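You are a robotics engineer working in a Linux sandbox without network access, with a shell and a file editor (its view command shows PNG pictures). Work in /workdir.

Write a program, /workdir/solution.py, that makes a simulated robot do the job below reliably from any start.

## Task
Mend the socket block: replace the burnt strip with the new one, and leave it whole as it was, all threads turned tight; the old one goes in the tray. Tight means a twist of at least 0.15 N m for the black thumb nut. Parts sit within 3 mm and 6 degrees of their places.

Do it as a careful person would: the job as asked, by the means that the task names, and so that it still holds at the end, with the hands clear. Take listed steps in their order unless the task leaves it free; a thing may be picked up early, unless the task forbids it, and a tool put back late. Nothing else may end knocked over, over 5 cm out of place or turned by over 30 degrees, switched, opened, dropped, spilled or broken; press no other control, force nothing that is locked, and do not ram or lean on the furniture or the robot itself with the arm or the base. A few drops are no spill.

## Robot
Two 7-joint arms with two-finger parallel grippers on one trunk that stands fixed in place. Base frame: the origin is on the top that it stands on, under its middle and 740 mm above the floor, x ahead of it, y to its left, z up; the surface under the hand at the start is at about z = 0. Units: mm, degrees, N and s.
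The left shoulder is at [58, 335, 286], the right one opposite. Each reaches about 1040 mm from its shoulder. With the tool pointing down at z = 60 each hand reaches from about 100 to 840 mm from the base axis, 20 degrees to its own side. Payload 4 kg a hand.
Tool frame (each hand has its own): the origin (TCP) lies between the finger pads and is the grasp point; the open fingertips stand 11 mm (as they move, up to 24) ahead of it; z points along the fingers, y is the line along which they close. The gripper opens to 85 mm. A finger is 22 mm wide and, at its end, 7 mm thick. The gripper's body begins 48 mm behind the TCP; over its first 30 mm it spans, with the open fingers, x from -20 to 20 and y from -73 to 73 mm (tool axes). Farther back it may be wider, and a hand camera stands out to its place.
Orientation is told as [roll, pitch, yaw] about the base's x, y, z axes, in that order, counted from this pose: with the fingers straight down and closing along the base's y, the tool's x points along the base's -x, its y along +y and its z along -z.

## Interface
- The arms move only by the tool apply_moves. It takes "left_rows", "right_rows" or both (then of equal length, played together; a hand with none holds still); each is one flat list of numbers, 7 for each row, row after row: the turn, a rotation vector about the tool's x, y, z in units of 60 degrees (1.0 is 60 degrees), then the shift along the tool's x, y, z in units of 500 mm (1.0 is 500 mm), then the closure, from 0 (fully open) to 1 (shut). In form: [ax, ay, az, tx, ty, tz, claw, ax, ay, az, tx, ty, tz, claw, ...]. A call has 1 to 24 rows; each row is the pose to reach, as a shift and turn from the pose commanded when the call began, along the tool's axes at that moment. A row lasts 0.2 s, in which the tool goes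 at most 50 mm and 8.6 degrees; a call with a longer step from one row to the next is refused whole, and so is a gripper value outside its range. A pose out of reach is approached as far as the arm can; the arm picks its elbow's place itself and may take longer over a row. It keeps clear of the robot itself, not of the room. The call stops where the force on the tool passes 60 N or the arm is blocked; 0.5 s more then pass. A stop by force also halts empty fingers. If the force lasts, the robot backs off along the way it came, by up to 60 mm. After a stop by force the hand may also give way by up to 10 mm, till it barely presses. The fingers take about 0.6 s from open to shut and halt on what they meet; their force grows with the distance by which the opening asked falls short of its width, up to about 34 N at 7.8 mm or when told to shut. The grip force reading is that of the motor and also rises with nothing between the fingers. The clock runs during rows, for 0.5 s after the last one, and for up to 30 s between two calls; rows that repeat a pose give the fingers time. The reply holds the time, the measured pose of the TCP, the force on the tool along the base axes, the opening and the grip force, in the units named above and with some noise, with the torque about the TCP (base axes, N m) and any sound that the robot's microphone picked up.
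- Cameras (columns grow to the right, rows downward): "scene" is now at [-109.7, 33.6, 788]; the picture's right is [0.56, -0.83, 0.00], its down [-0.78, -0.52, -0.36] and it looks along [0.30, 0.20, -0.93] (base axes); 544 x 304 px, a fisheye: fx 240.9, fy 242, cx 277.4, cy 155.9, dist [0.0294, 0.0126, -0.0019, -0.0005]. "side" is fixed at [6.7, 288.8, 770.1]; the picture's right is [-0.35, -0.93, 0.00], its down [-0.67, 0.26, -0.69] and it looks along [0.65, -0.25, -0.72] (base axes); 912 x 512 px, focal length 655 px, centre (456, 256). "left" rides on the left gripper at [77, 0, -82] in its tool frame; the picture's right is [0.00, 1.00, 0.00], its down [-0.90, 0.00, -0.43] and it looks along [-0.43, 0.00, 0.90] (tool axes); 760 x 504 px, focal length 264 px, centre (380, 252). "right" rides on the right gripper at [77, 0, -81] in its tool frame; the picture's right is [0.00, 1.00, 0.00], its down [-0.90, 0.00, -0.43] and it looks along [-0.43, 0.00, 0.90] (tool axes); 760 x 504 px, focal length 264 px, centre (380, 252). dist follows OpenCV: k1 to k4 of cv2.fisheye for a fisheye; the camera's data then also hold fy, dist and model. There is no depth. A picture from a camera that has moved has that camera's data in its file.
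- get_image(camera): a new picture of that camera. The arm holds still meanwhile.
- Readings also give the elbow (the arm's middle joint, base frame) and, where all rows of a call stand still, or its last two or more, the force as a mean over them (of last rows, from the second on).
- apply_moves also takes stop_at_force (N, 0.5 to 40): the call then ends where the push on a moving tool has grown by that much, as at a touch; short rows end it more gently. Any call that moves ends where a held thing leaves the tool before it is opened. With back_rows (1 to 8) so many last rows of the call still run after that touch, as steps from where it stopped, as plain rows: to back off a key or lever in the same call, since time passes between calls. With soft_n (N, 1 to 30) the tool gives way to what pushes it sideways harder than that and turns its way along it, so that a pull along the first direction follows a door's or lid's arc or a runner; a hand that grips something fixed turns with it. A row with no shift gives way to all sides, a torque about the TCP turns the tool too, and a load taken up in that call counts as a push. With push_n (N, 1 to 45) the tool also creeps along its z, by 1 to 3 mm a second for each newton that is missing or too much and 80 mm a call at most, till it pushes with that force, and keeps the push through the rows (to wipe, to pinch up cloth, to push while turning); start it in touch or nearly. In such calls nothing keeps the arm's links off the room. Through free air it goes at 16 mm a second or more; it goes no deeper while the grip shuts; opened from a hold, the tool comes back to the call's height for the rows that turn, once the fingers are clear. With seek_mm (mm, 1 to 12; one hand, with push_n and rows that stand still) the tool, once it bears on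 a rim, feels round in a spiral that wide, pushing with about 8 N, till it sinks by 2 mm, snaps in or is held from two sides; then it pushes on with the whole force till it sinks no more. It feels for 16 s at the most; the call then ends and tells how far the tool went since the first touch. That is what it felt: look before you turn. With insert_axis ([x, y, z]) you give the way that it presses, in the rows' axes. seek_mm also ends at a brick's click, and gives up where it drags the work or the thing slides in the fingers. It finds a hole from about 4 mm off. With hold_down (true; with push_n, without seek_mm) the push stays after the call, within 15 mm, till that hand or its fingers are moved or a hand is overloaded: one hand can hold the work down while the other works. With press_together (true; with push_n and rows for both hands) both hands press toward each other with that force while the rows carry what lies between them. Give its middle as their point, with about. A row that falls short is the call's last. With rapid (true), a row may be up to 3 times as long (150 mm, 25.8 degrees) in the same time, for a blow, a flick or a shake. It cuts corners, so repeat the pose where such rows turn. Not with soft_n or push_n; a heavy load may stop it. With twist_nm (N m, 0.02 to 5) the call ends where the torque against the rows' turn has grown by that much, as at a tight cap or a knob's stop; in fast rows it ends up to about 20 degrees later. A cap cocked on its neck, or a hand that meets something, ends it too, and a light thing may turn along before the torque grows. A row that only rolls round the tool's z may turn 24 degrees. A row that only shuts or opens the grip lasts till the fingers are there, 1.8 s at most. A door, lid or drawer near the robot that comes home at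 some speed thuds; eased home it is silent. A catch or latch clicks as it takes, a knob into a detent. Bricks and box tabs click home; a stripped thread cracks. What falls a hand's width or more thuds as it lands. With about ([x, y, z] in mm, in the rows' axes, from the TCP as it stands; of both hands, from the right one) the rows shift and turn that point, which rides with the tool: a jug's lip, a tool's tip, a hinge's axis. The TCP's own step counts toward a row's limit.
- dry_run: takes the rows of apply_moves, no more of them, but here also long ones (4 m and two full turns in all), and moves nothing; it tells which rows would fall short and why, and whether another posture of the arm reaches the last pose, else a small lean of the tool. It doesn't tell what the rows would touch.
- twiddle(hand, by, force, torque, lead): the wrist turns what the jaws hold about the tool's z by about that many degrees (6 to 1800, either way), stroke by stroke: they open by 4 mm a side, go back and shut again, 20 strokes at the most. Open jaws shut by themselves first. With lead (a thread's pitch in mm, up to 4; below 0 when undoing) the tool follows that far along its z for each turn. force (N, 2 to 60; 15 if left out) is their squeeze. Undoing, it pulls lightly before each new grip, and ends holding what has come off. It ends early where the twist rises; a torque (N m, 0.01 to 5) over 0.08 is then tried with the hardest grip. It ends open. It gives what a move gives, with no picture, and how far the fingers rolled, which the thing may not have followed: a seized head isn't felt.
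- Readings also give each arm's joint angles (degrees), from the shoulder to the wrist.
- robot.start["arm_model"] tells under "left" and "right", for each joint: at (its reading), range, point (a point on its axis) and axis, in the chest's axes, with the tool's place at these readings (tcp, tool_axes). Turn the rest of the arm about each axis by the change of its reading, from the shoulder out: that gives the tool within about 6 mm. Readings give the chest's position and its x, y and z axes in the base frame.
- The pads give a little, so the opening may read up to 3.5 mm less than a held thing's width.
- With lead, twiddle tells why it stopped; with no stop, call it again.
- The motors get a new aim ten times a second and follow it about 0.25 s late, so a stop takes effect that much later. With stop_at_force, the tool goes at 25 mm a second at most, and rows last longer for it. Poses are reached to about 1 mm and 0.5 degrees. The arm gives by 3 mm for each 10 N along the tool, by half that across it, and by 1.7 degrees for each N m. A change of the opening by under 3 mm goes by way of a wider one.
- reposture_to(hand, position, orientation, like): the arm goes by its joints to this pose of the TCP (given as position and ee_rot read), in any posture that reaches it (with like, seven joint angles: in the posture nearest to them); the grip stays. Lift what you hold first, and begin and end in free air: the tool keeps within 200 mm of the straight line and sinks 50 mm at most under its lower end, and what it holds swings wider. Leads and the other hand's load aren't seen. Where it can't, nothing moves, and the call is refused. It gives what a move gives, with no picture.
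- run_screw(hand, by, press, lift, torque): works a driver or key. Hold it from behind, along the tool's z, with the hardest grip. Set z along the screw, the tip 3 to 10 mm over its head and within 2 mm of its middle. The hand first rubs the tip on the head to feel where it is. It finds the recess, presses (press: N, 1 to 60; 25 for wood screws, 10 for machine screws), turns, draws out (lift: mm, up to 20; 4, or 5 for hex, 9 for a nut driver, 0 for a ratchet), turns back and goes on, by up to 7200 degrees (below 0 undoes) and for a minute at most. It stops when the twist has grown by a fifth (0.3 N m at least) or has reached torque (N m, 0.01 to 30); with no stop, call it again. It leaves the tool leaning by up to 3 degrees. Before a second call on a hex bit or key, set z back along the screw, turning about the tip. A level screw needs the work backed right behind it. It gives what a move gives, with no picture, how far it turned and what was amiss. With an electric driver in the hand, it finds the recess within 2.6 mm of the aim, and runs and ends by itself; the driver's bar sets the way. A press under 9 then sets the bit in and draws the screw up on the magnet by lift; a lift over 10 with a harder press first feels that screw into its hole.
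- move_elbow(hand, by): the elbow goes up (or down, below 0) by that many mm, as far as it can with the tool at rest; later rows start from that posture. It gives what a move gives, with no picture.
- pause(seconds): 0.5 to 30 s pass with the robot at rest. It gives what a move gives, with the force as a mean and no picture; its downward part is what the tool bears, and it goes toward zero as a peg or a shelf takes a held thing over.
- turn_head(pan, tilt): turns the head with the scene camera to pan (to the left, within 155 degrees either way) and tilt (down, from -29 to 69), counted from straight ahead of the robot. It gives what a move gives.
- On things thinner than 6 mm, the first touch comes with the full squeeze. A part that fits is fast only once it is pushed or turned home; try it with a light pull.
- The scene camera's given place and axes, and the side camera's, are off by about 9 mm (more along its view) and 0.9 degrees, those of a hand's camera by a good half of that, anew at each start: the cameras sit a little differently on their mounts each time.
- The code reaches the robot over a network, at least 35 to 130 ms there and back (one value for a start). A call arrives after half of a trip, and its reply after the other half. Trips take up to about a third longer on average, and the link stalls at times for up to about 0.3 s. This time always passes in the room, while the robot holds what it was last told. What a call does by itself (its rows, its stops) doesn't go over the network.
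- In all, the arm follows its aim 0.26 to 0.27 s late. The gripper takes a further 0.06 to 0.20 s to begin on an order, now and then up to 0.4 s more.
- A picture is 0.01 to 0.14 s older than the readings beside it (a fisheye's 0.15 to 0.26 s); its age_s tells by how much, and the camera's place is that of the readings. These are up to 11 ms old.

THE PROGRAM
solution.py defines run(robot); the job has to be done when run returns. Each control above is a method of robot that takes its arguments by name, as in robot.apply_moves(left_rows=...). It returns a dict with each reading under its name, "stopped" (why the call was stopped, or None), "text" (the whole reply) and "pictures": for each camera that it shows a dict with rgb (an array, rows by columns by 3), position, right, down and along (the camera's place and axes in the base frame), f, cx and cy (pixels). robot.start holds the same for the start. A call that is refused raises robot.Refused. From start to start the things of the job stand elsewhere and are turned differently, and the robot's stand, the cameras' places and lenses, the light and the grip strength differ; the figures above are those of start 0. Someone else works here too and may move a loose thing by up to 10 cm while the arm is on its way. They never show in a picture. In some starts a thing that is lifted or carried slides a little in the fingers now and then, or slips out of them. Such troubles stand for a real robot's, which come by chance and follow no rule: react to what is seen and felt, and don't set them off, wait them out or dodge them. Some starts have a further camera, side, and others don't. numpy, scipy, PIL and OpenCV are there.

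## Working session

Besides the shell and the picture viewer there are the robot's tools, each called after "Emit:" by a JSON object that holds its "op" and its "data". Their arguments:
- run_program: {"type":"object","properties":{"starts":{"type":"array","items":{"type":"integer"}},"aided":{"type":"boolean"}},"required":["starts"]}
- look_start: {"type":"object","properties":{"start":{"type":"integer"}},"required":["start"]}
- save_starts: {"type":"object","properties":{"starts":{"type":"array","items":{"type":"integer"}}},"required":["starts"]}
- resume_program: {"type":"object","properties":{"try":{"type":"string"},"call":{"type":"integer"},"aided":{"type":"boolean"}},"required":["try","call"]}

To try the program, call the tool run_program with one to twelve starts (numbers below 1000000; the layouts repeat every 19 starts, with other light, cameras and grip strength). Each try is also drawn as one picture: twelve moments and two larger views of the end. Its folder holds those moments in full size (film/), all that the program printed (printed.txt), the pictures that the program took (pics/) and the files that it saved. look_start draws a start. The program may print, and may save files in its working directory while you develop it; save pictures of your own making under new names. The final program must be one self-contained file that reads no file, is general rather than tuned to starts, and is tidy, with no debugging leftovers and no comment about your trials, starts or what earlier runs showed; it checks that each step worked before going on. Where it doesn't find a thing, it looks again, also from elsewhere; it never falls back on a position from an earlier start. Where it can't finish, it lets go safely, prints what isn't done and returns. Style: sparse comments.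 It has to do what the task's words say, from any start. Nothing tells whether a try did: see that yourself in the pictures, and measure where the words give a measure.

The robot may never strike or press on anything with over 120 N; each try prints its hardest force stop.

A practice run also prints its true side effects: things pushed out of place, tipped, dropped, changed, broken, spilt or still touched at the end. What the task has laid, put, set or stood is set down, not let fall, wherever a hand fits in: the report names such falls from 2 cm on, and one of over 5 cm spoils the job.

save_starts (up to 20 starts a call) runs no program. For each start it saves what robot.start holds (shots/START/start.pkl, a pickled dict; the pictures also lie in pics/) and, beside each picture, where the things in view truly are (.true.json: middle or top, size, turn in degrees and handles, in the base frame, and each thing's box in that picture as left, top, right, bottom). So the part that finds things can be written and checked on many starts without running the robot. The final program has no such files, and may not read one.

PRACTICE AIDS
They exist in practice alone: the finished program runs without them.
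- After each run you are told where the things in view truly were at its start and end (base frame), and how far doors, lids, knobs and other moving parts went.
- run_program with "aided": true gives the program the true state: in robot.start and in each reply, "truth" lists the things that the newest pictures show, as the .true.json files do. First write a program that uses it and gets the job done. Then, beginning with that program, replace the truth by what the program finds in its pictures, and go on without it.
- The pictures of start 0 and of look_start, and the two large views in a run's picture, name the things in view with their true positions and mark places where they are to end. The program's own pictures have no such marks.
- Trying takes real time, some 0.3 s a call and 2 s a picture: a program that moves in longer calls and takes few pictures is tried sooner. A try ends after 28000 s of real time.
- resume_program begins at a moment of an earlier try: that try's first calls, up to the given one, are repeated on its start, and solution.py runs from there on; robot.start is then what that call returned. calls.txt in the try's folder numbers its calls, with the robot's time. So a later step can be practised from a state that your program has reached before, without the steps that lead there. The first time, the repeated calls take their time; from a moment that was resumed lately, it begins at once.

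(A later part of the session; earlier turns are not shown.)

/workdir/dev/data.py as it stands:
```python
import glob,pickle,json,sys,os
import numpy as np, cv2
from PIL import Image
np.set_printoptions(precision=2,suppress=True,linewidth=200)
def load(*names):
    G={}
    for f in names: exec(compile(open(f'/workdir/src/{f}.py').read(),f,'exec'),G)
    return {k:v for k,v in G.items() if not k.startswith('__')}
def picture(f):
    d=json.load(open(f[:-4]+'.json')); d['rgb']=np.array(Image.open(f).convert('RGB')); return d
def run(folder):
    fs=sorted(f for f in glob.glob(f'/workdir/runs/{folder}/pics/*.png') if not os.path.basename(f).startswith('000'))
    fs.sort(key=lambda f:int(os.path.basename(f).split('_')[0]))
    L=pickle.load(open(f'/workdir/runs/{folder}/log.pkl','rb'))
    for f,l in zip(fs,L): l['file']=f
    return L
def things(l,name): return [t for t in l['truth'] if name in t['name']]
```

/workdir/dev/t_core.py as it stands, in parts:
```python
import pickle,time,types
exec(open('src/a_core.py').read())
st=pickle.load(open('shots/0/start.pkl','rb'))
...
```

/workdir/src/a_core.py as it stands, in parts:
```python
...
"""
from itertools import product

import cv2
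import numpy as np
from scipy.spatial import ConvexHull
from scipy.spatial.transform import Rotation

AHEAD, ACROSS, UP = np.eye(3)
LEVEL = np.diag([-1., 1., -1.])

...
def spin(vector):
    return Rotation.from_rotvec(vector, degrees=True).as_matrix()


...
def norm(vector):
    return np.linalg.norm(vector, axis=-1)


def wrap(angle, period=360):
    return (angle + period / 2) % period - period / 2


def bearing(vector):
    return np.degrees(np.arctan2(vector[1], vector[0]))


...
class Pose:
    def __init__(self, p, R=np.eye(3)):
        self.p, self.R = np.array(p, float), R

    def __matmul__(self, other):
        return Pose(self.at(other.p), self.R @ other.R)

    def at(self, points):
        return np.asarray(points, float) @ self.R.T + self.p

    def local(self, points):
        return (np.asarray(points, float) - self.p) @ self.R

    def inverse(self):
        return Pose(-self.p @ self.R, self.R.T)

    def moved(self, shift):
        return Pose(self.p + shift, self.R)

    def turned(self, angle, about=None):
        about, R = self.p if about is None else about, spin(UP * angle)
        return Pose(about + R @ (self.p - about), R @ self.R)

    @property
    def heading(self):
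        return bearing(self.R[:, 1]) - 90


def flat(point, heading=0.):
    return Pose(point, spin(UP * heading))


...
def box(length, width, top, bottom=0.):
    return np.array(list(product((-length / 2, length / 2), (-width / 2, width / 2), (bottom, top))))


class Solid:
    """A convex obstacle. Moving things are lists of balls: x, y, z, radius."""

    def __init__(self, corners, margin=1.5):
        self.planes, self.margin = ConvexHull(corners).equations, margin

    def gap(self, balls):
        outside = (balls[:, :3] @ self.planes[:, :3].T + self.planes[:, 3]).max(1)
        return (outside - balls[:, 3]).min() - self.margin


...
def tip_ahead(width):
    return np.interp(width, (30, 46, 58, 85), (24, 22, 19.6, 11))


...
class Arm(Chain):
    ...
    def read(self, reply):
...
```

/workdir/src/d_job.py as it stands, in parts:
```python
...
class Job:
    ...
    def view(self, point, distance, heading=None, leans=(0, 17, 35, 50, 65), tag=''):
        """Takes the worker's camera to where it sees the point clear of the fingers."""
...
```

View /workdir/pics/m.png

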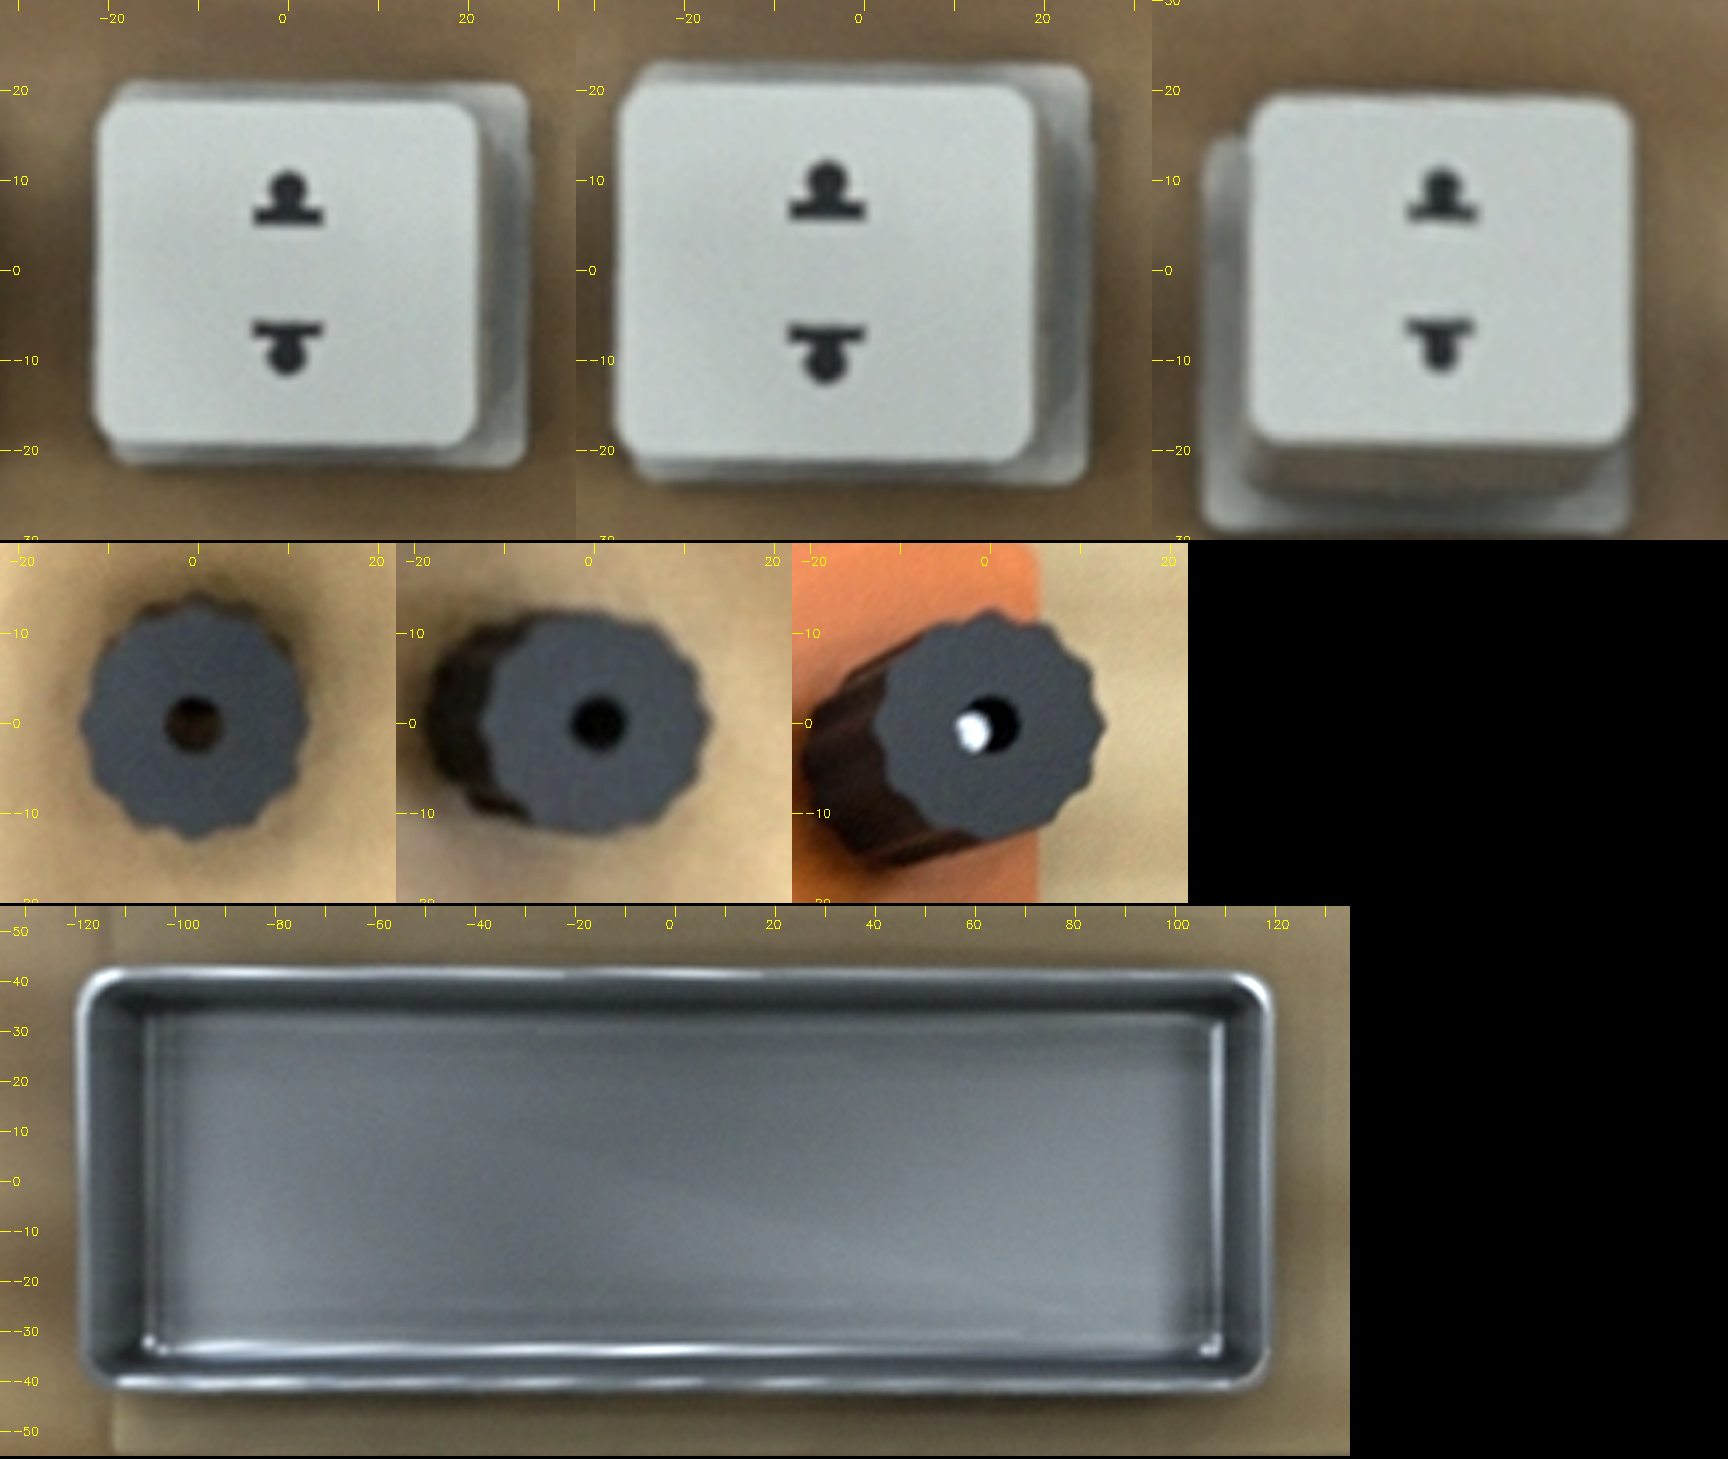

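```bash
cd /workdir && python3 - <<'E'
s=open('src/a_core.py').read()
s=s.replace('''from itertools import product

import cv2
import numpy as np
from scipy.spatial import ConvexHull
from scipy.spatial.transform import Rotation
''','''from itertools import product

import cv2
import numpy as np
from scipy.optimize import least_squares
from scipy.spatial import ConvexHull
from scipy.spatial.transform import Rotation
from scipy.special import expit
''')
s=s.replace('''class Solid:
    """A convex''','''def rounded(length, width, radius, top, bottom=0., steps=3):
    """The corners of a box whose upright edges are rounded."""
    arc = np.radians(np.linspace(0, 90, steps))
    quarter = np.c_[length / 2 - radius * (1 - np.cos(arc)), width / 2 - radius * (1 - np.sin(arc))]
    return np.array([(x * a, y * b, z) for x, y in quarter for a in (-1, 1) for b in (-1, 1) for z in (bottom, top)])


class Solid:
    """A convex''')
s=s.replace('''    @property
    def heading(self):
        return bearing(self.R[:, 1]) - 90
''','''    @property
    def heading(self):
        return bearing(self.R[:, 1]) - 90

    @property
    def tilt(self):
        return np.degrees(np.arccos(np.clip(self.R[2, 2], -1, 1)))
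''')
open('src/a_core.py','w').write(s)
E
cat > src/b_parts.py <<'E'
# ---------------------------------------------------------------- the things

class Look:
    """What shows of a thing in one colour: convex pieces, each added to (1) or cut from (0) those before."""

    def __init__(self, colour, *pieces):
        self.colour, self.pieces = colour, pieces
        self.corners = np.vstack([corners for corners, _ in pieces])


def strip_look(colour):
    return Look(colour, (box(200, 12, 10), 1), *[(box(40, 8, 10.5, 10.5) + AHEAD * u, 0) for u in (-70, 0, 70)],
                *[(box(length, 12, 15, 10) + AHEAD * u, 1) for u, length in ((-95, 10), (-35, 30), (35, 30), (95, 10))])


class Kind:
    """A sort of part: its size, its looks, and where and how wide the fingers take it."""

    def __init__(self, name, size, looks, held=0, opening=0, clear=0, grips=(0,), period=180):
        self.name, self.size, self.looks, self.period = name, size, looks, period
        self.held, self.opening, self.clear, self.grips = held, opening, clear, grips
        length, width, height = size
        along, across = (np.linspace(4 - d / 2, d / 2 - 4, int(d // 14) + 2) for d in (length, width))
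        self.balls = np.array([(x, y, z, 4) for x in along for y in across for z in (4, height - 4)])


# Places in the block's frame, whose origin is on the table.
OUTLETS, STUDS, CHANNEL = (70, 0, -70), (131, -131), 14
BOARD_TOP, BASE_TOP, OUTLET_FOOT, COVER_TOP, OUTLET_TOP, STUD_TOP = 10, 18, 34, 42, 52, 54
BOARD = np.array([(-410, -200), (410, 80)])
TRAY_FLOOR = 4
PITCH, THREAD = 1., 6.
TIGHT = .25

PINS = Look('pin', *[(piece + ACROSS * side * v, 1) for side in (-1, 1)
                     for piece, v in ((rounded(4.4, 4.4, 2.2, 18, 18), 9.4), (box(7.8, 1.8, 18, 18), 6.2))])
NUT = Kind('thumb nut', (26, 26, 15), [Look('black', (rounded(25, 25, 12.5, 15, steps=5), 1))],
           held=25, opening=40, clear=2, period=15)
COVER = Kind('cover', (300, 58, 24), [Look('orange', (rounded(300, 58, 3, 24), 1),
                                           *[(box(42.5, 38.5, 24, 24) + AHEAD * u, 0) for u in OUTLETS])],
             held=58, opening=78, clear=9)
OUTLET = Kind('outlet', (50, 46, 18), [PINS, Look('grey', (rounded(50, 46, 3, 3), 1), (rounded(42, 38, 4, 18), 1))],
              held=38, opening=56, clear=8.5)
NEW = Kind('new strip', (200, 12, 15), [strip_look('red')], held=12, opening=30, clear=7.5, grips=(-35, 35))
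BURNT = Kind('burnt strip', (200, 12, 15), [Look('burnt', (box(200, 12, 13), 1))],
             held=12, opening=22, clear=7.5, grips=(-35, 35))
TRAY = Kind('tray', (240, 85, 22), [Look('grey', (np.vstack([rounded(240, 85, 9, 22, 22), box(228, 74, 0)]), 1))])
BASE = Look('grey', (box(300, 58, BASE_TOP, BOARD_TOP), 1))
LEAFLET = Look('paper', (np.array([(x, y, z) for x in (-210, 210) for y, z in ((96, 0), (-96, 0), (-39, 265))], float), 1))


class Part:
    def __init__(self, kind, home, pose):
        self.kind, self.home, self.pose, self.spot = kind, flat(home), pose, None

    def solid(self, pose=None):
        return Solid((pose or self.pose).at(box(*self.kind.size)))


def board_inset(block, points):
    """How far inside the repair board's edge the points lie."""
    local = block.local(points)[..., :2]
    return np.minimum(local - BOARD[0], BOARD[1] - local).min(-1)

E
cat > src/c_sight.py <<'E'

# ---------------------------------------------------------------- seeing

LYING, HELD, FREE = [0, 1, 5], [0, 2, 4], [0, 1, 2, 3, 4, 5]  # which of a thing's shifts and turns a fit may change


def ramp(value, low, high):
    return np.clip((value - low) / (high - low), 0, 1)


def finger_hulls(width):
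    tip, half = tip_ahead(width), width / 2
    pad = [(x, half + y, tip - z) for x in (-11, 11) for y, z in ((0, 0), (7.5, 0), (0, 38), (14, 38))]
    links = [(x, half + y, tip - z) for x in (-18, 18) for y, z in ((3, 37), (24, 33), (30, 45))]
    links += [(x, y, z) for x in (-20, 20) for y, z in ((5, -85), (48 + width / 4, -50), (45, -100))]
    return [np.array(hull) * (1, side, 1) for hull in (pad, links) for side in (-1, 1)] + [box(70, 80, -73, -100)]


class Shot:
    """A picture and its camera. Colours are counted from that of the wood in it."""

    def __init__(self, picture):
        self.given = Pose(picture['position'], np.array([picture[axis] for axis in ('right', 'down', 'along')]).T)
        self.camera = self.given
        self.focal = np.array([picture['f'], picture.get('fy', picture['f'])])
        self.centre = np.array([picture['cx'], picture['cy']]) - .5
        self.fisheye = picture['dist'] if picture.get('model') == 'fisheye' else None
        rgb = np.float32(picture['rgb']) + 4
        sample = np.log(rgb[::4, ::4].reshape(-1, 3))
        sample = sample[sample[:, 1] > np.log(40)]
        tint, wood = sample - sample[:, 1:2], np.array([.14, 0, -.3])
        for within in (.16, .1, .08):
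            near = norm(tint - wood) < within
            wood = np.median(tint[near], axis=0)
        self.rgb = rgb / np.float32(np.exp(wood + np.median(sample[near, 1])))
        self.seen, self.maps = np.ones(rgb.shape[:2], bool), {}

    def colour(self, name):
        if name not in self.maps:
            r, g, b = np.moveaxis(self.rgb, 2, 0)
            light = (r + g + b) / 3

            def pin():
                around = cv2.morphologyEx(g, cv2.MORPH_CLOSE, np.ones((21, 21)))
                return ramp(1 - g / around, .1, .6) * ramp(cv2.blur(b, (15, 15)), 1., 1.2) * ramp(b / r, 1.05, 1.2)
            self.maps[name] = {
                'red': lambda: ramp(r / g, 1.2, 2.2) * ramp(b / g, .85, 1.),
                'orange': lambda: ramp(r - g, .06, .2) * ramp(b / g, 1.05, .95),
                'grey': lambda: ramp(b / r, 1.08, 1.35),
                'white': lambda: ramp(b / r, 1.08, 1.3) * ramp(g, .95, 1.2),
                'paper': lambda: ramp(b / r, 1.08, 1.3) * ramp(cv2.dilate(g, np.ones((5, 5))), .9, 1.15),
                'black': lambda: ramp(r, .75, .45),
                'burnt': lambda: ramp(light, .62, .42),
                'wood': lambda: ramp(np.hypot(np.log(r / g), np.log(b / g)), .2, .12) * ramp(light, .5, .65),
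                'pin': pin}[name]()
        return self.maps[name]

    def pixels(self, points):
        local = self.camera.local(points)
        if self.fisheye is None:
            return local[..., :2] / np.maximum(local[..., 2:], 1e-3) * self.focal + self.centre
        out = norm(local[..., :2])[..., None] + 1e-9
        angle = np.arctan2(out, local[..., 2:])
        return local[..., :2] / out * angle * np.polyval([*self.fisheye[::-1], 1], angle ** 2) * self.focal + self.centre

    def around(self, corners, margin, stride=1):
        """The pixels, as columns and rows, of the box around these points."""
        pixels, size = self.pixels(corners), self.seen.shape[::-1]
        low, high = (np.clip(end, 0, size).astype(int) for end in (pixels.min(0) - margin, pixels.max(0) + margin))
        return np.mgrid[low[0]:high[0]:stride, low[1]:high[1]:stride].reshape(2, -1).T

    def depth(self, pieces, pose, pixels):
        """How many pixels deep inside the outline of the pieces each pixel lies."""
        rays, depth = (pixels - self.centre) / self.focal, np.full(len(pixels), -99.)
        for corners, solid in pieces:
            planes = ConvexHull(np.vstack([self.camera.local(pose.at(corners)), np.zeros(3)])).equations
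            sides = planes[np.abs(planes[:, 3]) < 1e-6]
            sides = sides / norm(sides[:, :2])[:, None] * self.focal[0]
            outside = (sides[:, :2] @ rays.T + sides[:, 2:3]).max(0)
            depth = np.maximum(depth, -outside) if solid else np.minimum(depth, outside)
        return depth

    def hide(self, corners, pose, margin=2):
        pixels = self.around(pose.at(corners), margin)
        column, row = pixels[self.depth([(corners, 1)], pose, pixels) > -margin].T
        self.seen[row, column] = False

    def sample(self, colour, points):
        """The colour's strength at these points of the room, and whether they are in view."""
        pixels = np.float32(self.pixels(points).clip(-9, 9999))
        return [cv2.remap(np.float32(image), pixels, None, cv2.INTER_LINEAR)
                for image in (self.colour(colour) * self.seen, self.seen)]


def fit(looks, shots, pose, ways, blurs=(3., 1.5, .7)):
    """Moves the pose till the looks cover their colours in the shots."""
    def moved(x):
        change = np.zeros(6)
        change[ways] = x
        return pose @ Pose(change[:3], spin(change[3:]))
    x = np.zeros(len(ways))
    for blur in blurs:
        bands = []
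        for look, shot in product(looks, shots):
            pixels = shot.around(moved(x).at(look.corners), 4 * blur, 1 + int(blur / 1.4))
            pixels = pixels[np.abs(shot.depth(look.pieces, moved(x), pixels)) < 2.5 * blur + 1]
            pixels = pixels[shot.seen[pixels[:, 1], pixels[:, 0]]]
            image = cv2.GaussianBlur(shot.colour(look.colour), (0, 0), blur)
            bands.append((look, shot, pixels, image[pixels[:, 1], pixels[:, 0]]))

        def misfit(x):
            return np.concatenate([expit(shot.depth(look.pieces, moved(x), pixels) / (.6 * blur + .15)) - seen
                                   for look, shot, pixels, seen in bands] + [.05 * x])
        x = least_squares(misfit, x, loss='soft_l1', f_scale=.25, x_scale='jac', ftol=1e-4, max_nfev=10).x
    return moved(x)


def agreement(look, shots, pose):
    """How well, from 0 to 1, the look matches its colour, and what share of it is in view."""
    both = either = shown = 0
    for shot in shots:
        pixels = shot.around(pose.at(look.corners), 5)
        depth = shot.depth(look.pieces, pose, pixels)
        near = shot.seen[pixels[:, 1], pixels[:, 0]] & (depth > -4)
        model, image = expit(depth[near] / .4), shot.colour(look.colour)[pixels[near, 1], pixels[near, 0]]
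        both, either = both + model @ image, either + model @ model + image @ image
        spread = np.linspace(look.corners.min(0), look.corners.max(0), 20)[None]
        shown = max(shown, shot.sample(look.colour, pose.at(spread))[1].mean())
    return 2 * both / max(either, 1), shown


def plan(look, heading, step, border):
    """The look as it shows from straight above, less a border that has to be free of its colour."""
    size = int((norm(look.corners[:, :2]).max() + border) / step) + 2
    image = np.zeros((2 * size + 1, 2 * size + 1), np.uint8)
    for corners, solid in look.pieces:
        points = np.int32((flat(np.zeros(3), heading).at(corners)[:, :2] / step + size) * 16)
        cv2.fillConvexPoly(image, cv2.convexHull(points), solid, shift=4)
    zone = cv2.dilate(image, cv2.getStructuringElement(cv2.MORPH_ELLIPSE, (2 * round(border / step) + 1,) * 2))
    return (2 * np.float32(image) - zone) / image.sum()


def sightings(looks, shots, middle, radius, headings, step, border, count=4):
    """The likeliest level poses for the looks within the radius, each with its score, the best first."""
    top, edge = looks[0].corners[:, 2].max(), radius + norm(looks[0].corners[:, :2]).max() + border
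    line = np.arange(-edge, edge, step)
    offsets = np.dstack([*np.meshgrid(line, line), np.zeros((len(line), len(line)))])
    maps = []
    for look in looks:
        strength, seen = np.sum([shot.sample(look.colour, middle + offsets + UP * top) for shot in shots], axis=0)
        maps.append(strength / np.maximum(seen, 1))
    best, turn = np.full(maps[0].shape, -9.), np.zeros(maps[0].shape)
    for heading in headings:
        score = np.mean([cv2.filter2D(image, -1, plan(look, heading, step, border), borderType=cv2.BORDER_CONSTANT)
                         for look, image in zip(looks, maps)], axis=0)
        best, turn = np.maximum(best, score), np.where(score > best, heading, turn)
    best[norm(offsets) > radius] = -9
    for _ in range(count):
        at = np.unravel_index(best.argmax(), best.shape)
        if best[at] > .1:
            yield best[at], flat(middle + offsets[at], turn[at])
        best[norm(offsets - offsets[at]) < 24] = -9
E
cat > dev/ov.py <<'E'
from data import *
globals().update(load('a_core','b_parts','c_sight'))
MOUNT={'013_start19':Pose([0.53,4.1,.57],spin([.22,0,-.31])),'013_start30':Pose([.43,2.78,7.46],spin([-.42,.02,-.29]))}
def shot(s,l,hide=True):
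    p=picture(l['file']); h=Shot(p); h.camera=h.given@MOUNT[s]; h.raw=p['rgb']; a=l['arms'][l['cam']]; h.tool=Pose(a[0],a[1]); h.width=a[3]
    if hide:
        for c in finger_hulls(a[3]): h.hide(c,h.tool)
    return h
def show(h,looks=(),colour=None,gain=1.6):
    im=np.clip(h.raw*gain,0,255).astype('uint8') if colour is None else np.dstack([h.colour(colour)*255]*3).astype('uint8')
    cs,_=cv2.findContours(np.uint8(~h.seen),cv2.RETR_LIST,cv2.CHAIN_APPROX_NONE); cv2.drawContours(im,cs,-1,(0,255,255))
    for look,pose in looks:
        px=h.around(pose.at(look.corners),3); d=h.depth(look.pieces,pose,px); e=px[np.abs(d)<.5]; im[e[:,1],e[:,0]]=(0,255,0)
    return im
def grid(ims,cols,scale=1,out='/workdir/pics/m.png'):
    ims=[cv2.resize(i,None,fx=scale,fy=scale,interpolation=cv2.INTER_AREA if scale<1 else cv2.INTER_CUBIC) for i in ims]
    H=max(i.shape[0] for i in ims); W=max(i.shape[1] for i in ims)
    ims=[np.pad(i,((0,H-i.shape[0]+2),(0,W-i.shape[1]+2),(0,0)),constant_values=90) for i in ims]
    while len(ims)%cols: ims.append(ims[0]*0)
    Image.fromarray(np.vstack([np.hstack(ims[k:k+cols]) for k in range(0,len(ims),cols)])).save(out)
if __name__=='__main__':
    s='013_start19'; L=run(s); L2=run('013_start30')
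    a,b,c,d=shot(s,L[33]),shot(s,L[52]),shot(s,L[40]),shot(s,L[61]); e=shot(s,L[65]); f=shot(s,L[1])
    grid([show(a),show(b),show(c),show(a,(),'red'),show(a,(),'orange'),show(a,(),'grey'),show(a,(),'black'),show(a,(),'burnt'),show(a,(),'pin'),show(d,(),'orange'),show(e,(),'black'),show(b,(),'pin'),show(f,(),'paper'),show(f,(),'wood'),show(c,(),'red')],3,.8)
E
cd dev && time python3 ov.py
```

```text
real	0m3.433s
user	0m2.286s
sys	0m0.286s
```

View /workdir/pics/m.png

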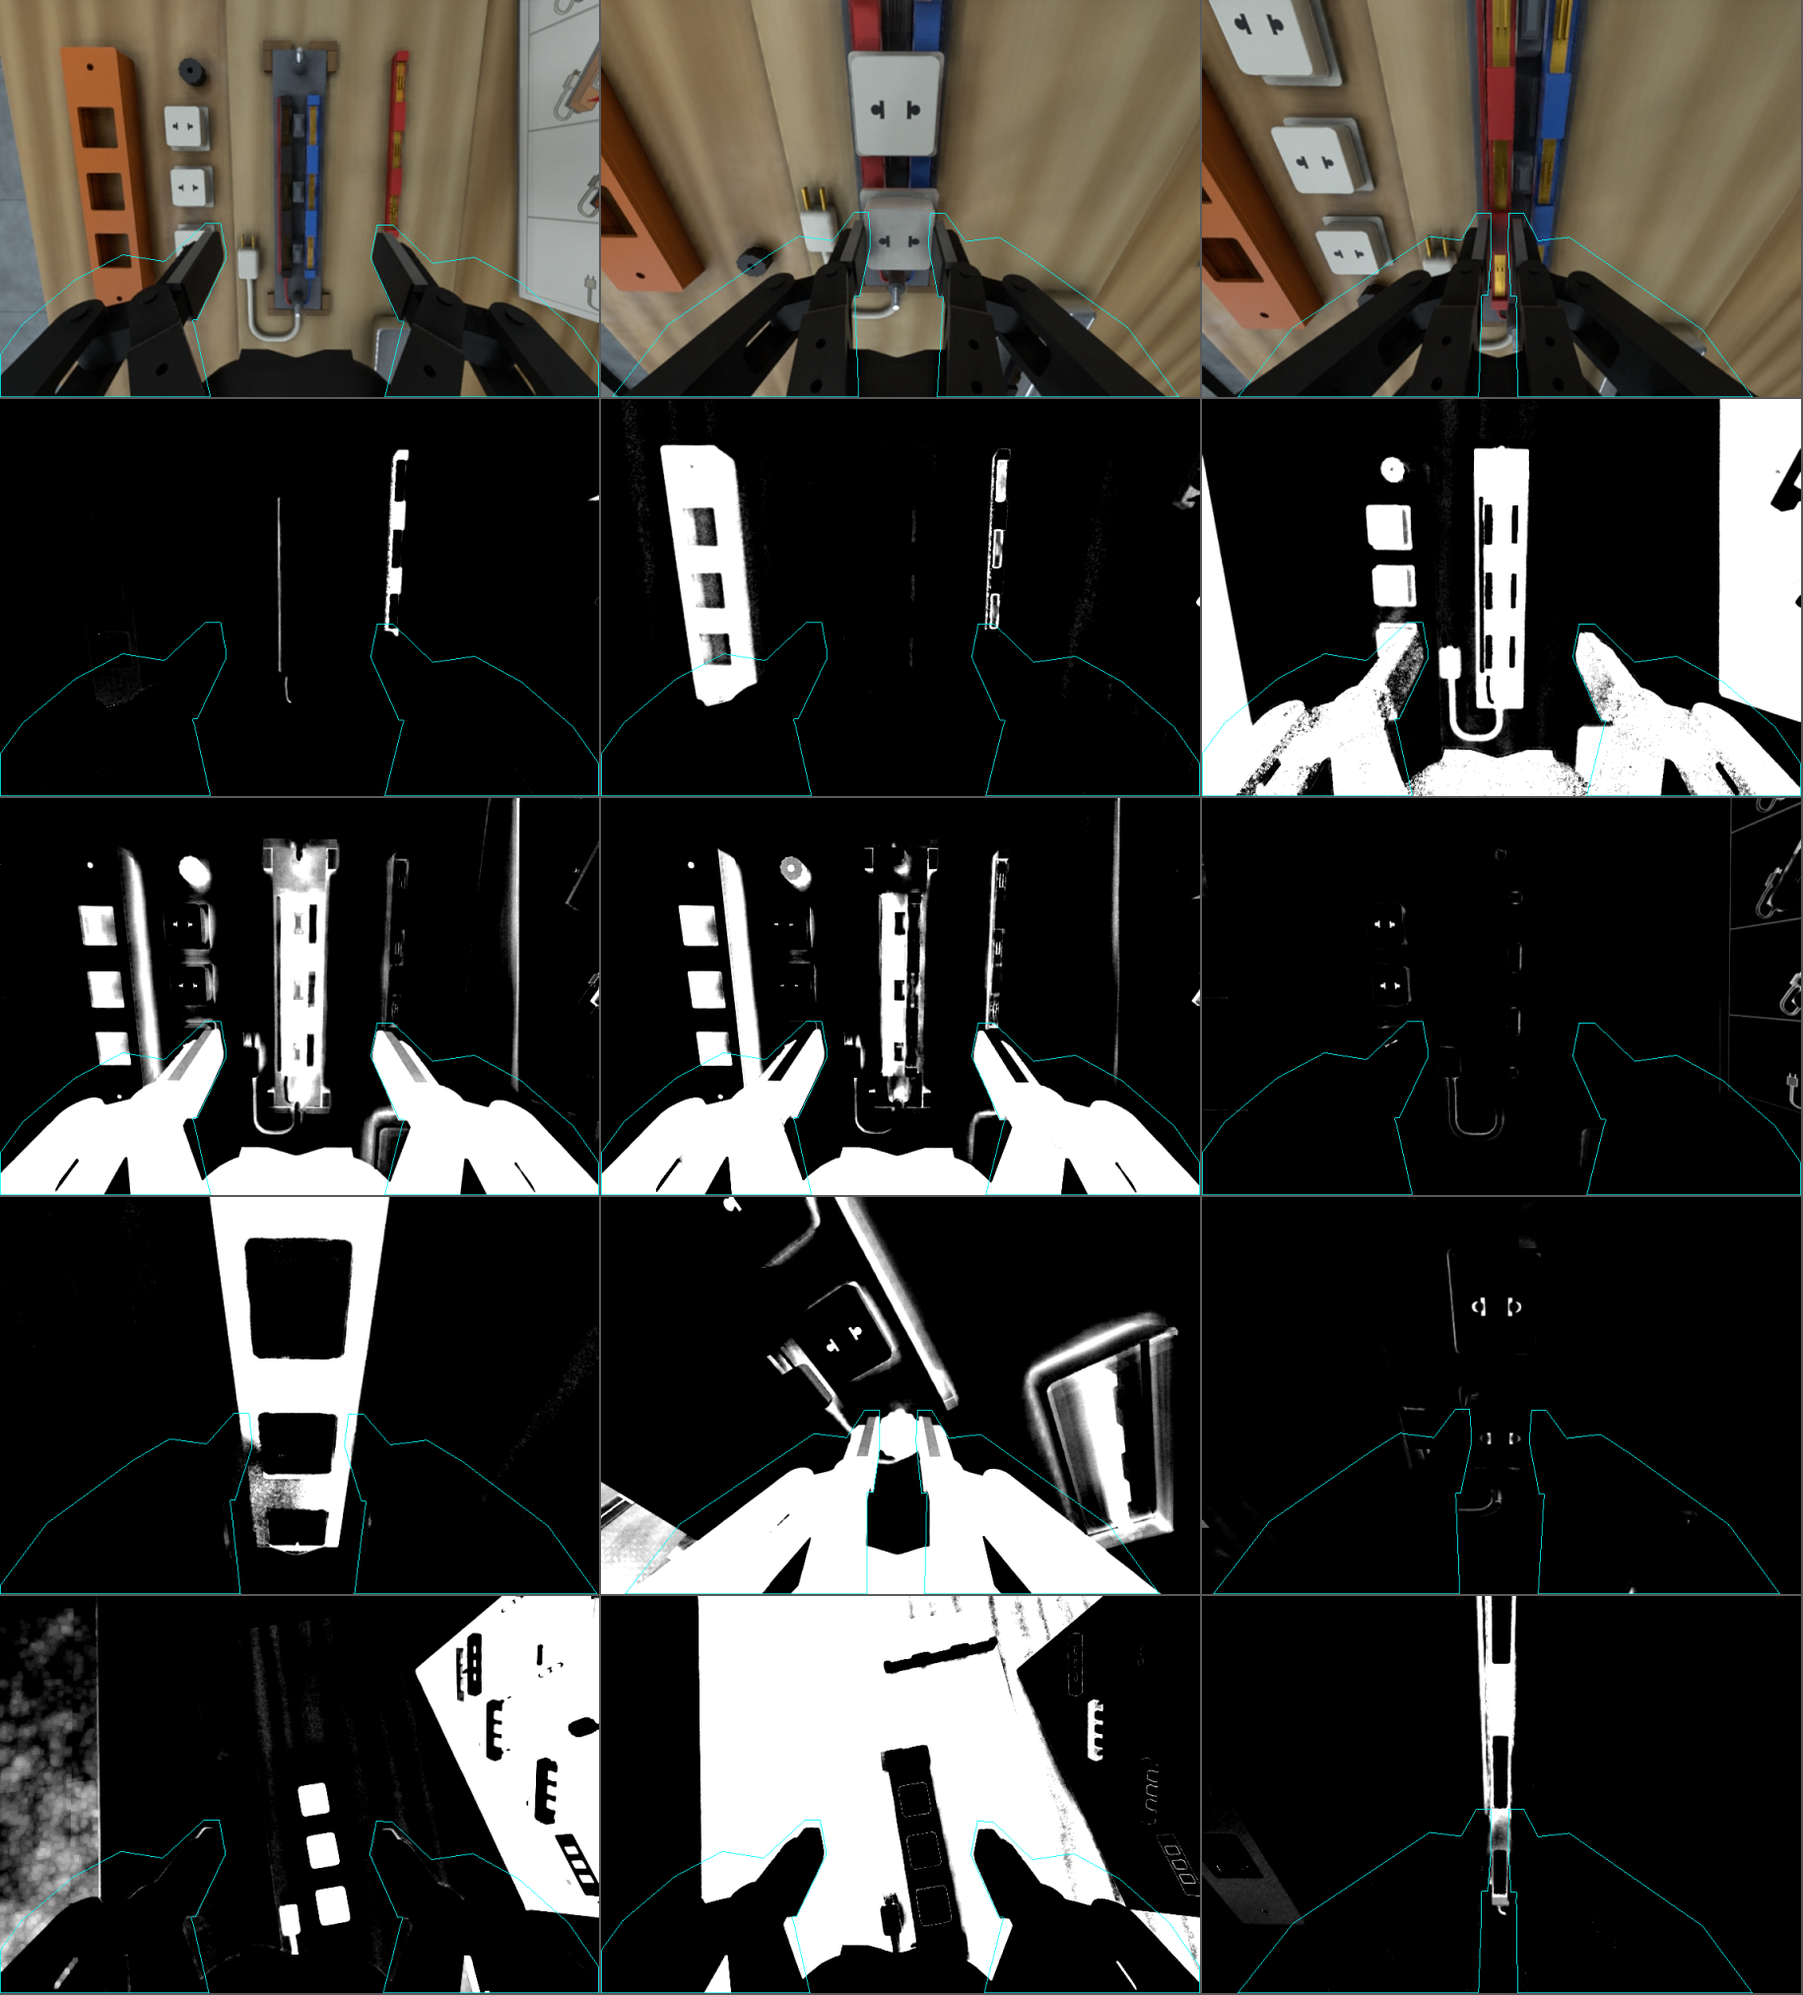

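```bash
cd /workdir && python3 - <<'E'
s=open('src/c_sight.py').read()
a=s.index("            light = (r + g + b) / 3"); b=s.index("        return self.maps[name]")
s=s[:a]+'''
            def pin():
                around = cv2.morphologyEx(self.rgb, cv2.MORPH_CLOSE, np.ones((21, 21)))
                return (ramp(1 - g / around[..., 1], .1, .6) * ramp(around[..., 1], .75, .9)
                        * ramp(around[..., 2] / around[..., 0], 1.15, 1.3) * ramp(b / r, 1.05, 1.2))
            self.maps[name] = {
                'red': lambda: ramp(r / g, 1.2, 2.2) * ramp(b / g, .7, .95),
                'orange': lambda: ramp(r - g, .08, .22) * ramp(b / g, 1.25, 1.1),
                'grey': lambda: ramp(b / r, 1.08, 1.35),
                'white': lambda: ramp(b / r, 1.08, 1.3) * ramp(g, .95, 1.2),
                'black': lambda: ramp(2.5 * r - 1.5 * b, .6, .25) * ramp(g, .9, .65),
                'scorched': lambda: ramp(b / r, 1.25, .95) * ramp(r, .65, .5),
                'wood': lambda: ramp(np.hypot(np.log(r / g), np.log(b / g)), .24, .16) * ramp(g, .45, .6),
                'pin': pin}[name]()
'''+s[b:]
s=s.replace("[box(70, 80, -73, -100)]","[box(44, 70, -48, -100)]")
s=s.replace("for y, z in ((3, 37), (24, 33), (30, 45))]","for y, z in ((0, 38), (20, 40), (28, 52))]")
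s=s.replace("((5, -85), (48 + width / 4, -50), (45, -100))","((0, -85), (46 + width / 4, -58), (45, -100))")
open('src/c_sight.py','w').write(s)
s=open('src/b_parts.py').read()
s=s.replace("Look('paper',","Look('white',")
s=s.replace("[Look('burnt', (box(200, 12, 13), 1))],","[Look('scorched', *[(box(39, 8, 10.5, 10.5) + AHEAD * u, 1) for u in OUTLETS]), strip_look('black')],")
open('src/b_parts.py','w').write(s)
E
cat > dev/t1.py <<'E'
from ov import *
s='013_start19'; L=run(s); s2='013_start30'; L2=run(s2)
ims=[]
for ss,l,box_ in ((s,L[33],(300,60,460,400)),(s,L[35],(300,0,460,400)),(s,L[36],(300,0,460,400)),(s,L[65],(560,130,760,450)),(s2,L2[30],(300,60,460,400))):
    h=shot(ss,l); x0,y0,x1,y1=box_
    ims+= [show(h,gain=2.6)[y0:y1,x0:x1],show(h,(),'scorched')[y0:y1,x0:x1],show(h,(),'black')[y0:y1,x0:x1]]
grid(ims,9,1.1)
E
cd dev && python3 t1.py
```

```text
(no output)
```

View /workdir/pics/m.png

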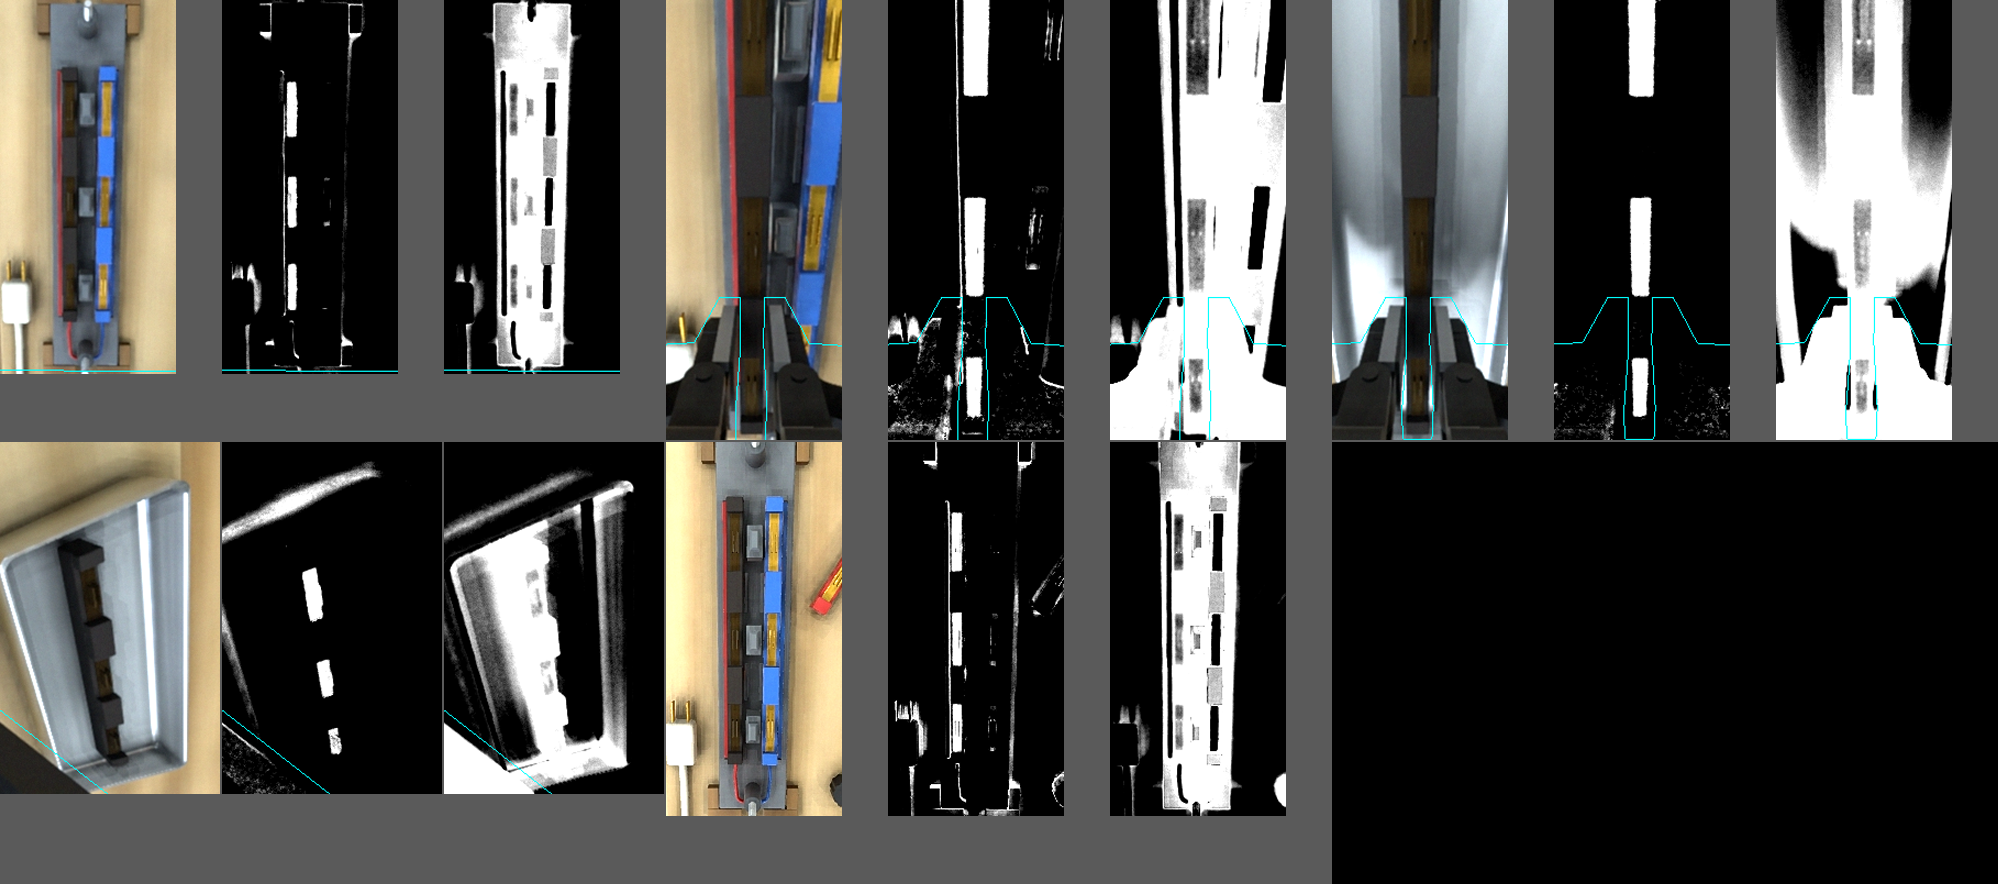

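```bash
cd /workdir && python3 - <<'E'
s=open('src/c_sight.py').read()
s=s.replace("[box(44, 70, -48, -100)]","[box(44, 70, -55, -100)]")
open('src/c_sight.py','w').write(s)
s=open('src/b_parts.py').read()
a=s.index("def strip_look"); b=s.index("class Kind")
s=s[:a]+s[b:]
s=s.replace("NUT = Kind(","""INSERTS = [box(39, 8, 10.5, 10.5) + AHEAD * u for u in OUTLETS]
RIBS = [box(length, 12, 15, 10) + AHEAD * u for u, length in ((-95, 10), (-35, 30), (35, 30), (95, 10))]
NUT = Kind(""")
a=s.index("NEW = Kind"); b=s.index("TRAY = Kind")
s=s[:a]+'''NEW = Kind('new strip', (200, 12, 15), [Look('red', (box(200, 12, 10), 1), *product(INSERTS, [0]), *product(RIBS, [1]))],
           held=12, opening=30, clear=7.5, grips=(-35, 35))
BURNT = Kind('burnt strip', (200, 12, 15), [Look('scorched', *product(INSERTS, [1]), *product(RIBS, [0]))],
             held=12, opening=22, clear=7.5, grips=(-35, 35))
'''+s[b:]
open('src/b_parts.py','w').write(s)
E
cat > dev/t2.py <<'E'
from ov import *
import time
def tp(t,h):
    yaw=h+wrap(t['yaw']-h,180); return flat([t['centre'][0],t['centre'][1],t['foot_top_z'][0]],yaw)
names={'new strip':NEW,'block cover':COVER,'white outlet':OUTLET,'thumb nut':NUT,'burnt strip':BURNT,'tray':TRAY}
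want=sys.argv[1]
for s,hd in (('013_start19',0),('013_start30',45)):
    L=run(s); print(s); last=None
    for i,l in enumerate(L):
        if l['cam']!='left' or l['tag'].startswith(('lifted','before','recover')): continue
        h=None
        if want=='base':
            t=things(l,'blue')
            if not t or i>len(L)-13 or things(l,'block cover')[0]['foot_top_z'][0]>10: continue
            P=tp(t[0],hd); P=P@flat((0,14,-18)); cands=[(BASE,P,LYING)]
        else:
            K=names[want]; cands=[(K.looks[0],tp(t,hd),LYING[:2] if K is NUT else LYING) for t in things(l,want)]
        for look,P,ways in cands:
            h=h or shot(s,l)
            if agreement(look,[h],P)[1]<.7: continue
            t0=time.time(); F=fit([look],[h],P.moved((1.5,-1,0)),ways); ag=agreement(look,[h],F)
            if ag[0]>.3: print('%2d %-18s'%(i,l['tag'][:18]),P.p,'fit',F.p[:2],'%.2f'%wrap(F.heading-hd),'d',(F.p-P.p)[:2],'agree %.2f %.2f'%ag,'cam',F.local(h.camera.p).round(),'t %.2f'%(time.time()-t0))
E
cd dev && python3 t2.py base; python3 t2.py 'new strip' | awk 'NR%2==1'; python3 t2.py 'burnt strip' | awk 'NR%3==1'
```

```text
013_start19
19 base               [654.  70.   0.] fit [653.23  70.45] -0.09 d [-0.77  0.45] agree 0.99 1.00 cam [ 25.  -1. 253.] t 0.07
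20 locate outlet      [654.  70.   0.] fit [652.97  70.42] -0.17 d [-1.03  0.42] agree 0.99 1.00 cam [116.   2. 208.] t 0.04
21 locate outlet      [654.  70.   0.] fit [652.02  70.34] -0.11 d [-1.98  0.34] agree 0.99 0.85 cam [ 45.   3. 211.] t 0.04
33 base               [656.  70.   0.] fit [654.36  71.04] -0.23 d [-1.64  1.04] agree 0.91 1.00 cam [ 26.  -1. 259.] t 0.08
34 locate burnt strip [656.  70.   0.] fit [654.48  70.96] -0.21 d [-1.52  0.96] agree 0.91 1.00 cam [ 24.  13. 273.] t 0.07
37 base               [657.  69.   0.] fit [654.64  70.59] 0.01 d [-2.36  1.59] agree 0.94 1.00 cam [ 24.  -2. 254.] t 0.06
38 locate new strip   [657.  69.   0.] fit [654.68  71.26] -0.16 d [-2.32  2.26] agree 0.93 0.80 cam [  68. -109.  263.] t 0.05
41 locate new strip   [657.  69.   0.] fit [654.6   70.38] -0.01 d [-2.4   1.38] agree 0.84 1.00 cam [ 26.  12. 272.] t 0.05
45 locate outlet      [657.  69.   0.] fit [654.51  70.64] -0.04 d [-2.49  1.64] agree 0.92 1.00 cam [115.  -1. 210.] t 0.14
46 locate outlet      [657.  69.   0.] fit [658.51  68.27] -0.49 d [ 1.51 -0.73] agree 0.77 0.70 cam [ 38. 131. 178.] t 0.08
49 locate outlet      [657.  70.   0.] fit [653.63  70.51] 0.01 d [-3.37  0.51] agree 0.94 0.85 cam [ 44.   0. 209.] t 0.08
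013_start30
16 base               [413.1 440.9   0. ] fit [413.59 440.27] -0.04 d [ 0.49 -0.63] agree 0.99 1.00 cam [ 27.   0. 250.] t 0.03
17 locate outlet      [413.1 440.9   0. ] fit [412.86 440.67] 0.04 d [-0.24 -0.23] agree 0.99 1.00 cam [114.  -1. 203.] t 0.06
18 locate outlet      [413.1 440.9   0. ] fit [413.07 440.58] 0.03 d [-0.03 -0.32] agree 0.99 0.85 cam [ 43.  -0. 204.] t 0.05
30 base               [414.1 442.9   0. ] fit [414.08 442.25] -0.11 d [-0.02 -0.65] agree 0.91 1.00 cam [ 24.   0. 248.] t 0.03
31 locate burnt strip [414.1 442.9   0. ] fit [414.46 442.32] -0.12 d [ 0.36 -0.58] agree 0.91 1.00 cam [ 24.  14. 264.] t 0.12
34 base               [414.1 441.9   0. ] fit [413.81 442.54] -0.22 d [-0.29  0.64] agree 0.94 1.00 cam [ 26.  -2. 250.] t 0.10
35 locate new strip   [414.1 441.9   0. ] fit [414.38 442.92] 0.09 d [0.28 1.02] agree 0.93 0.90 cam [ 126. -119.  257.] t 0.12
38 locate new strip   [415.1 440.9   0. ] fit [414.14 441.6 ] -0.01 d [-0.96  0.7 ] agree 0.84 1.00 cam [ 25.  16. 264.] t 0.20
42 locate outlet      [414.1 439.9   0. ] fit [414.01 440.52] 0.02 d [-0.09  0.62] agree 0.92 1.00 cam [112.   0. 204.] t 0.06
43 locate outlet      [414.1 439.9   0. ] fit [414.77 439.68] -0.77 d [ 0.67 -0.22] agree 0.76 0.70 cam [ 41. 133. 170.] t 0.15
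46 locate outlet      [414.1 440.9   0. ] fit [412.99 440.18] -0.03 d [-1.11 -0.72] agree 0.94 0.85 cam [ 43.  -0. 203.] t 0.07
51 base               [414.1 440.9   0. ] fit [413.86 441.09] -0.07 d [-0.24  0.19] agree 0.97 1.00 cam [ 26.   0. 248.] t 0.11
013_start19
 6 locate new strip   [973. -22.  10.] fit [972.39 -22.19] -85.18 d [-0.61 -0.19] agree 0.92 1.00 cam [  -8. -108.  227.] t 0.27
16 locate cover       [702. -38.  10.] fit [700.02 -38.73] 1.14 d [-1.98 -0.73] agree 0.93 0.95 cam [-19. 109. 270.] t 0.21
20 locate outlet      [702. -38.  10.] fit [700.3  -38.76] 1.07 d [-1.7  -0.76] agree 0.95 0.84 cam [ 70. 110. 198.] t 0.24
33 base               [702. -38.  10.] fit [700.49 -38.34] 1.12 d [-1.51 -0.34] agree 0.93 0.90 cam [-18. 108. 249.] t 0.20
37 base               [702. -38.  10.] fit [700.91 -38.11] 1.11 d [-1.09 -0.11] agree 0.94 0.95 cam [-20. 108. 244.] t 0.08
41 locate new strip   [657.  84.  18.] fit [655.49  84.43] 0.03 d [-1.51  0.43] agree 0.85 1.00 cam [ 25.  -2. 254.] t 0.23
46 locate outlet      [657.  84.  18.] fit [655.41  85.45] 1.08 d [-1.59  1.45] agree 0.88 0.90 cam [ 45. 113. 160.] t 0.29
58 base               [657.  84.  18.] fit [655.93  84.6 ] -0.49 d [-1.07  0.6 ] agree 0.49 1.00 cam [ 25. -15. 237.] t 0.41
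013_start30
 1 survey             [562. 445.  10.] fit [562.3  444.83] -32.11 d [ 0.3  -0.17] agree 0.92 1.00 cam [-131.   72.  323.] t 0.16
 5 survey             [562. 445.  10.] fit [563.43 444.79] -32.06 d [ 1.43 -0.21] agree 0.92 0.80 cam [-162.   79.  176.] t 0.09
 7 locate thumb nut   [562. 445.  10.] fit [561.56 444.61] -31.95 d [-0.44 -0.39] agree 0.92 1.00 cam [  3. 122. 198.] t 0.33
16 base               [562. 445.  10.] fit [563.31 444.21] -32.01 d [ 1.31 -0.79] agree 0.94 0.90 cam [-124.   44.  240.] t 0.30
30 base               [562. 446.  10.] fit [562.64 445.27] -31.94 d [ 0.64 -0.73] agree 0.94 0.90 cam [-125.   43.  238.] t 0.17
34 base               [562. 446.  10.] fit [562.88 445.26] -31.98 d [ 0.88 -0.74] agree 0.95 0.90 cam [-123.   43.  240.] t 0.23
38 locate new strip   [405. 451.  18.] fit [403.91 450.54] -0.00 d [-1.09 -0.46] agree 0.78 1.00 cam [ 26.   2. 246.] t 0.22
43 locate outlet      [404. 450.  18.] fit [402.22 450.51] 1.00 d [-1.78  0.51] agree 0.88 0.85 cam [ 46. 115. 152.] t 0.48
51 base               [404. 450.  18.] fit [402.73 450.61] -0.78 d [-1.27  0.61] agree 0.49 1.00 cam [ 28. -14. 230.] t 0.25
013_start19
013_start30
46 locate outlet      [311. 144.  14.] fit [308.88 140.57] 0.19 d [-2.12 -3.43] agree 0.94 0.72 cam [329. 137. 189.] t 0.15
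```

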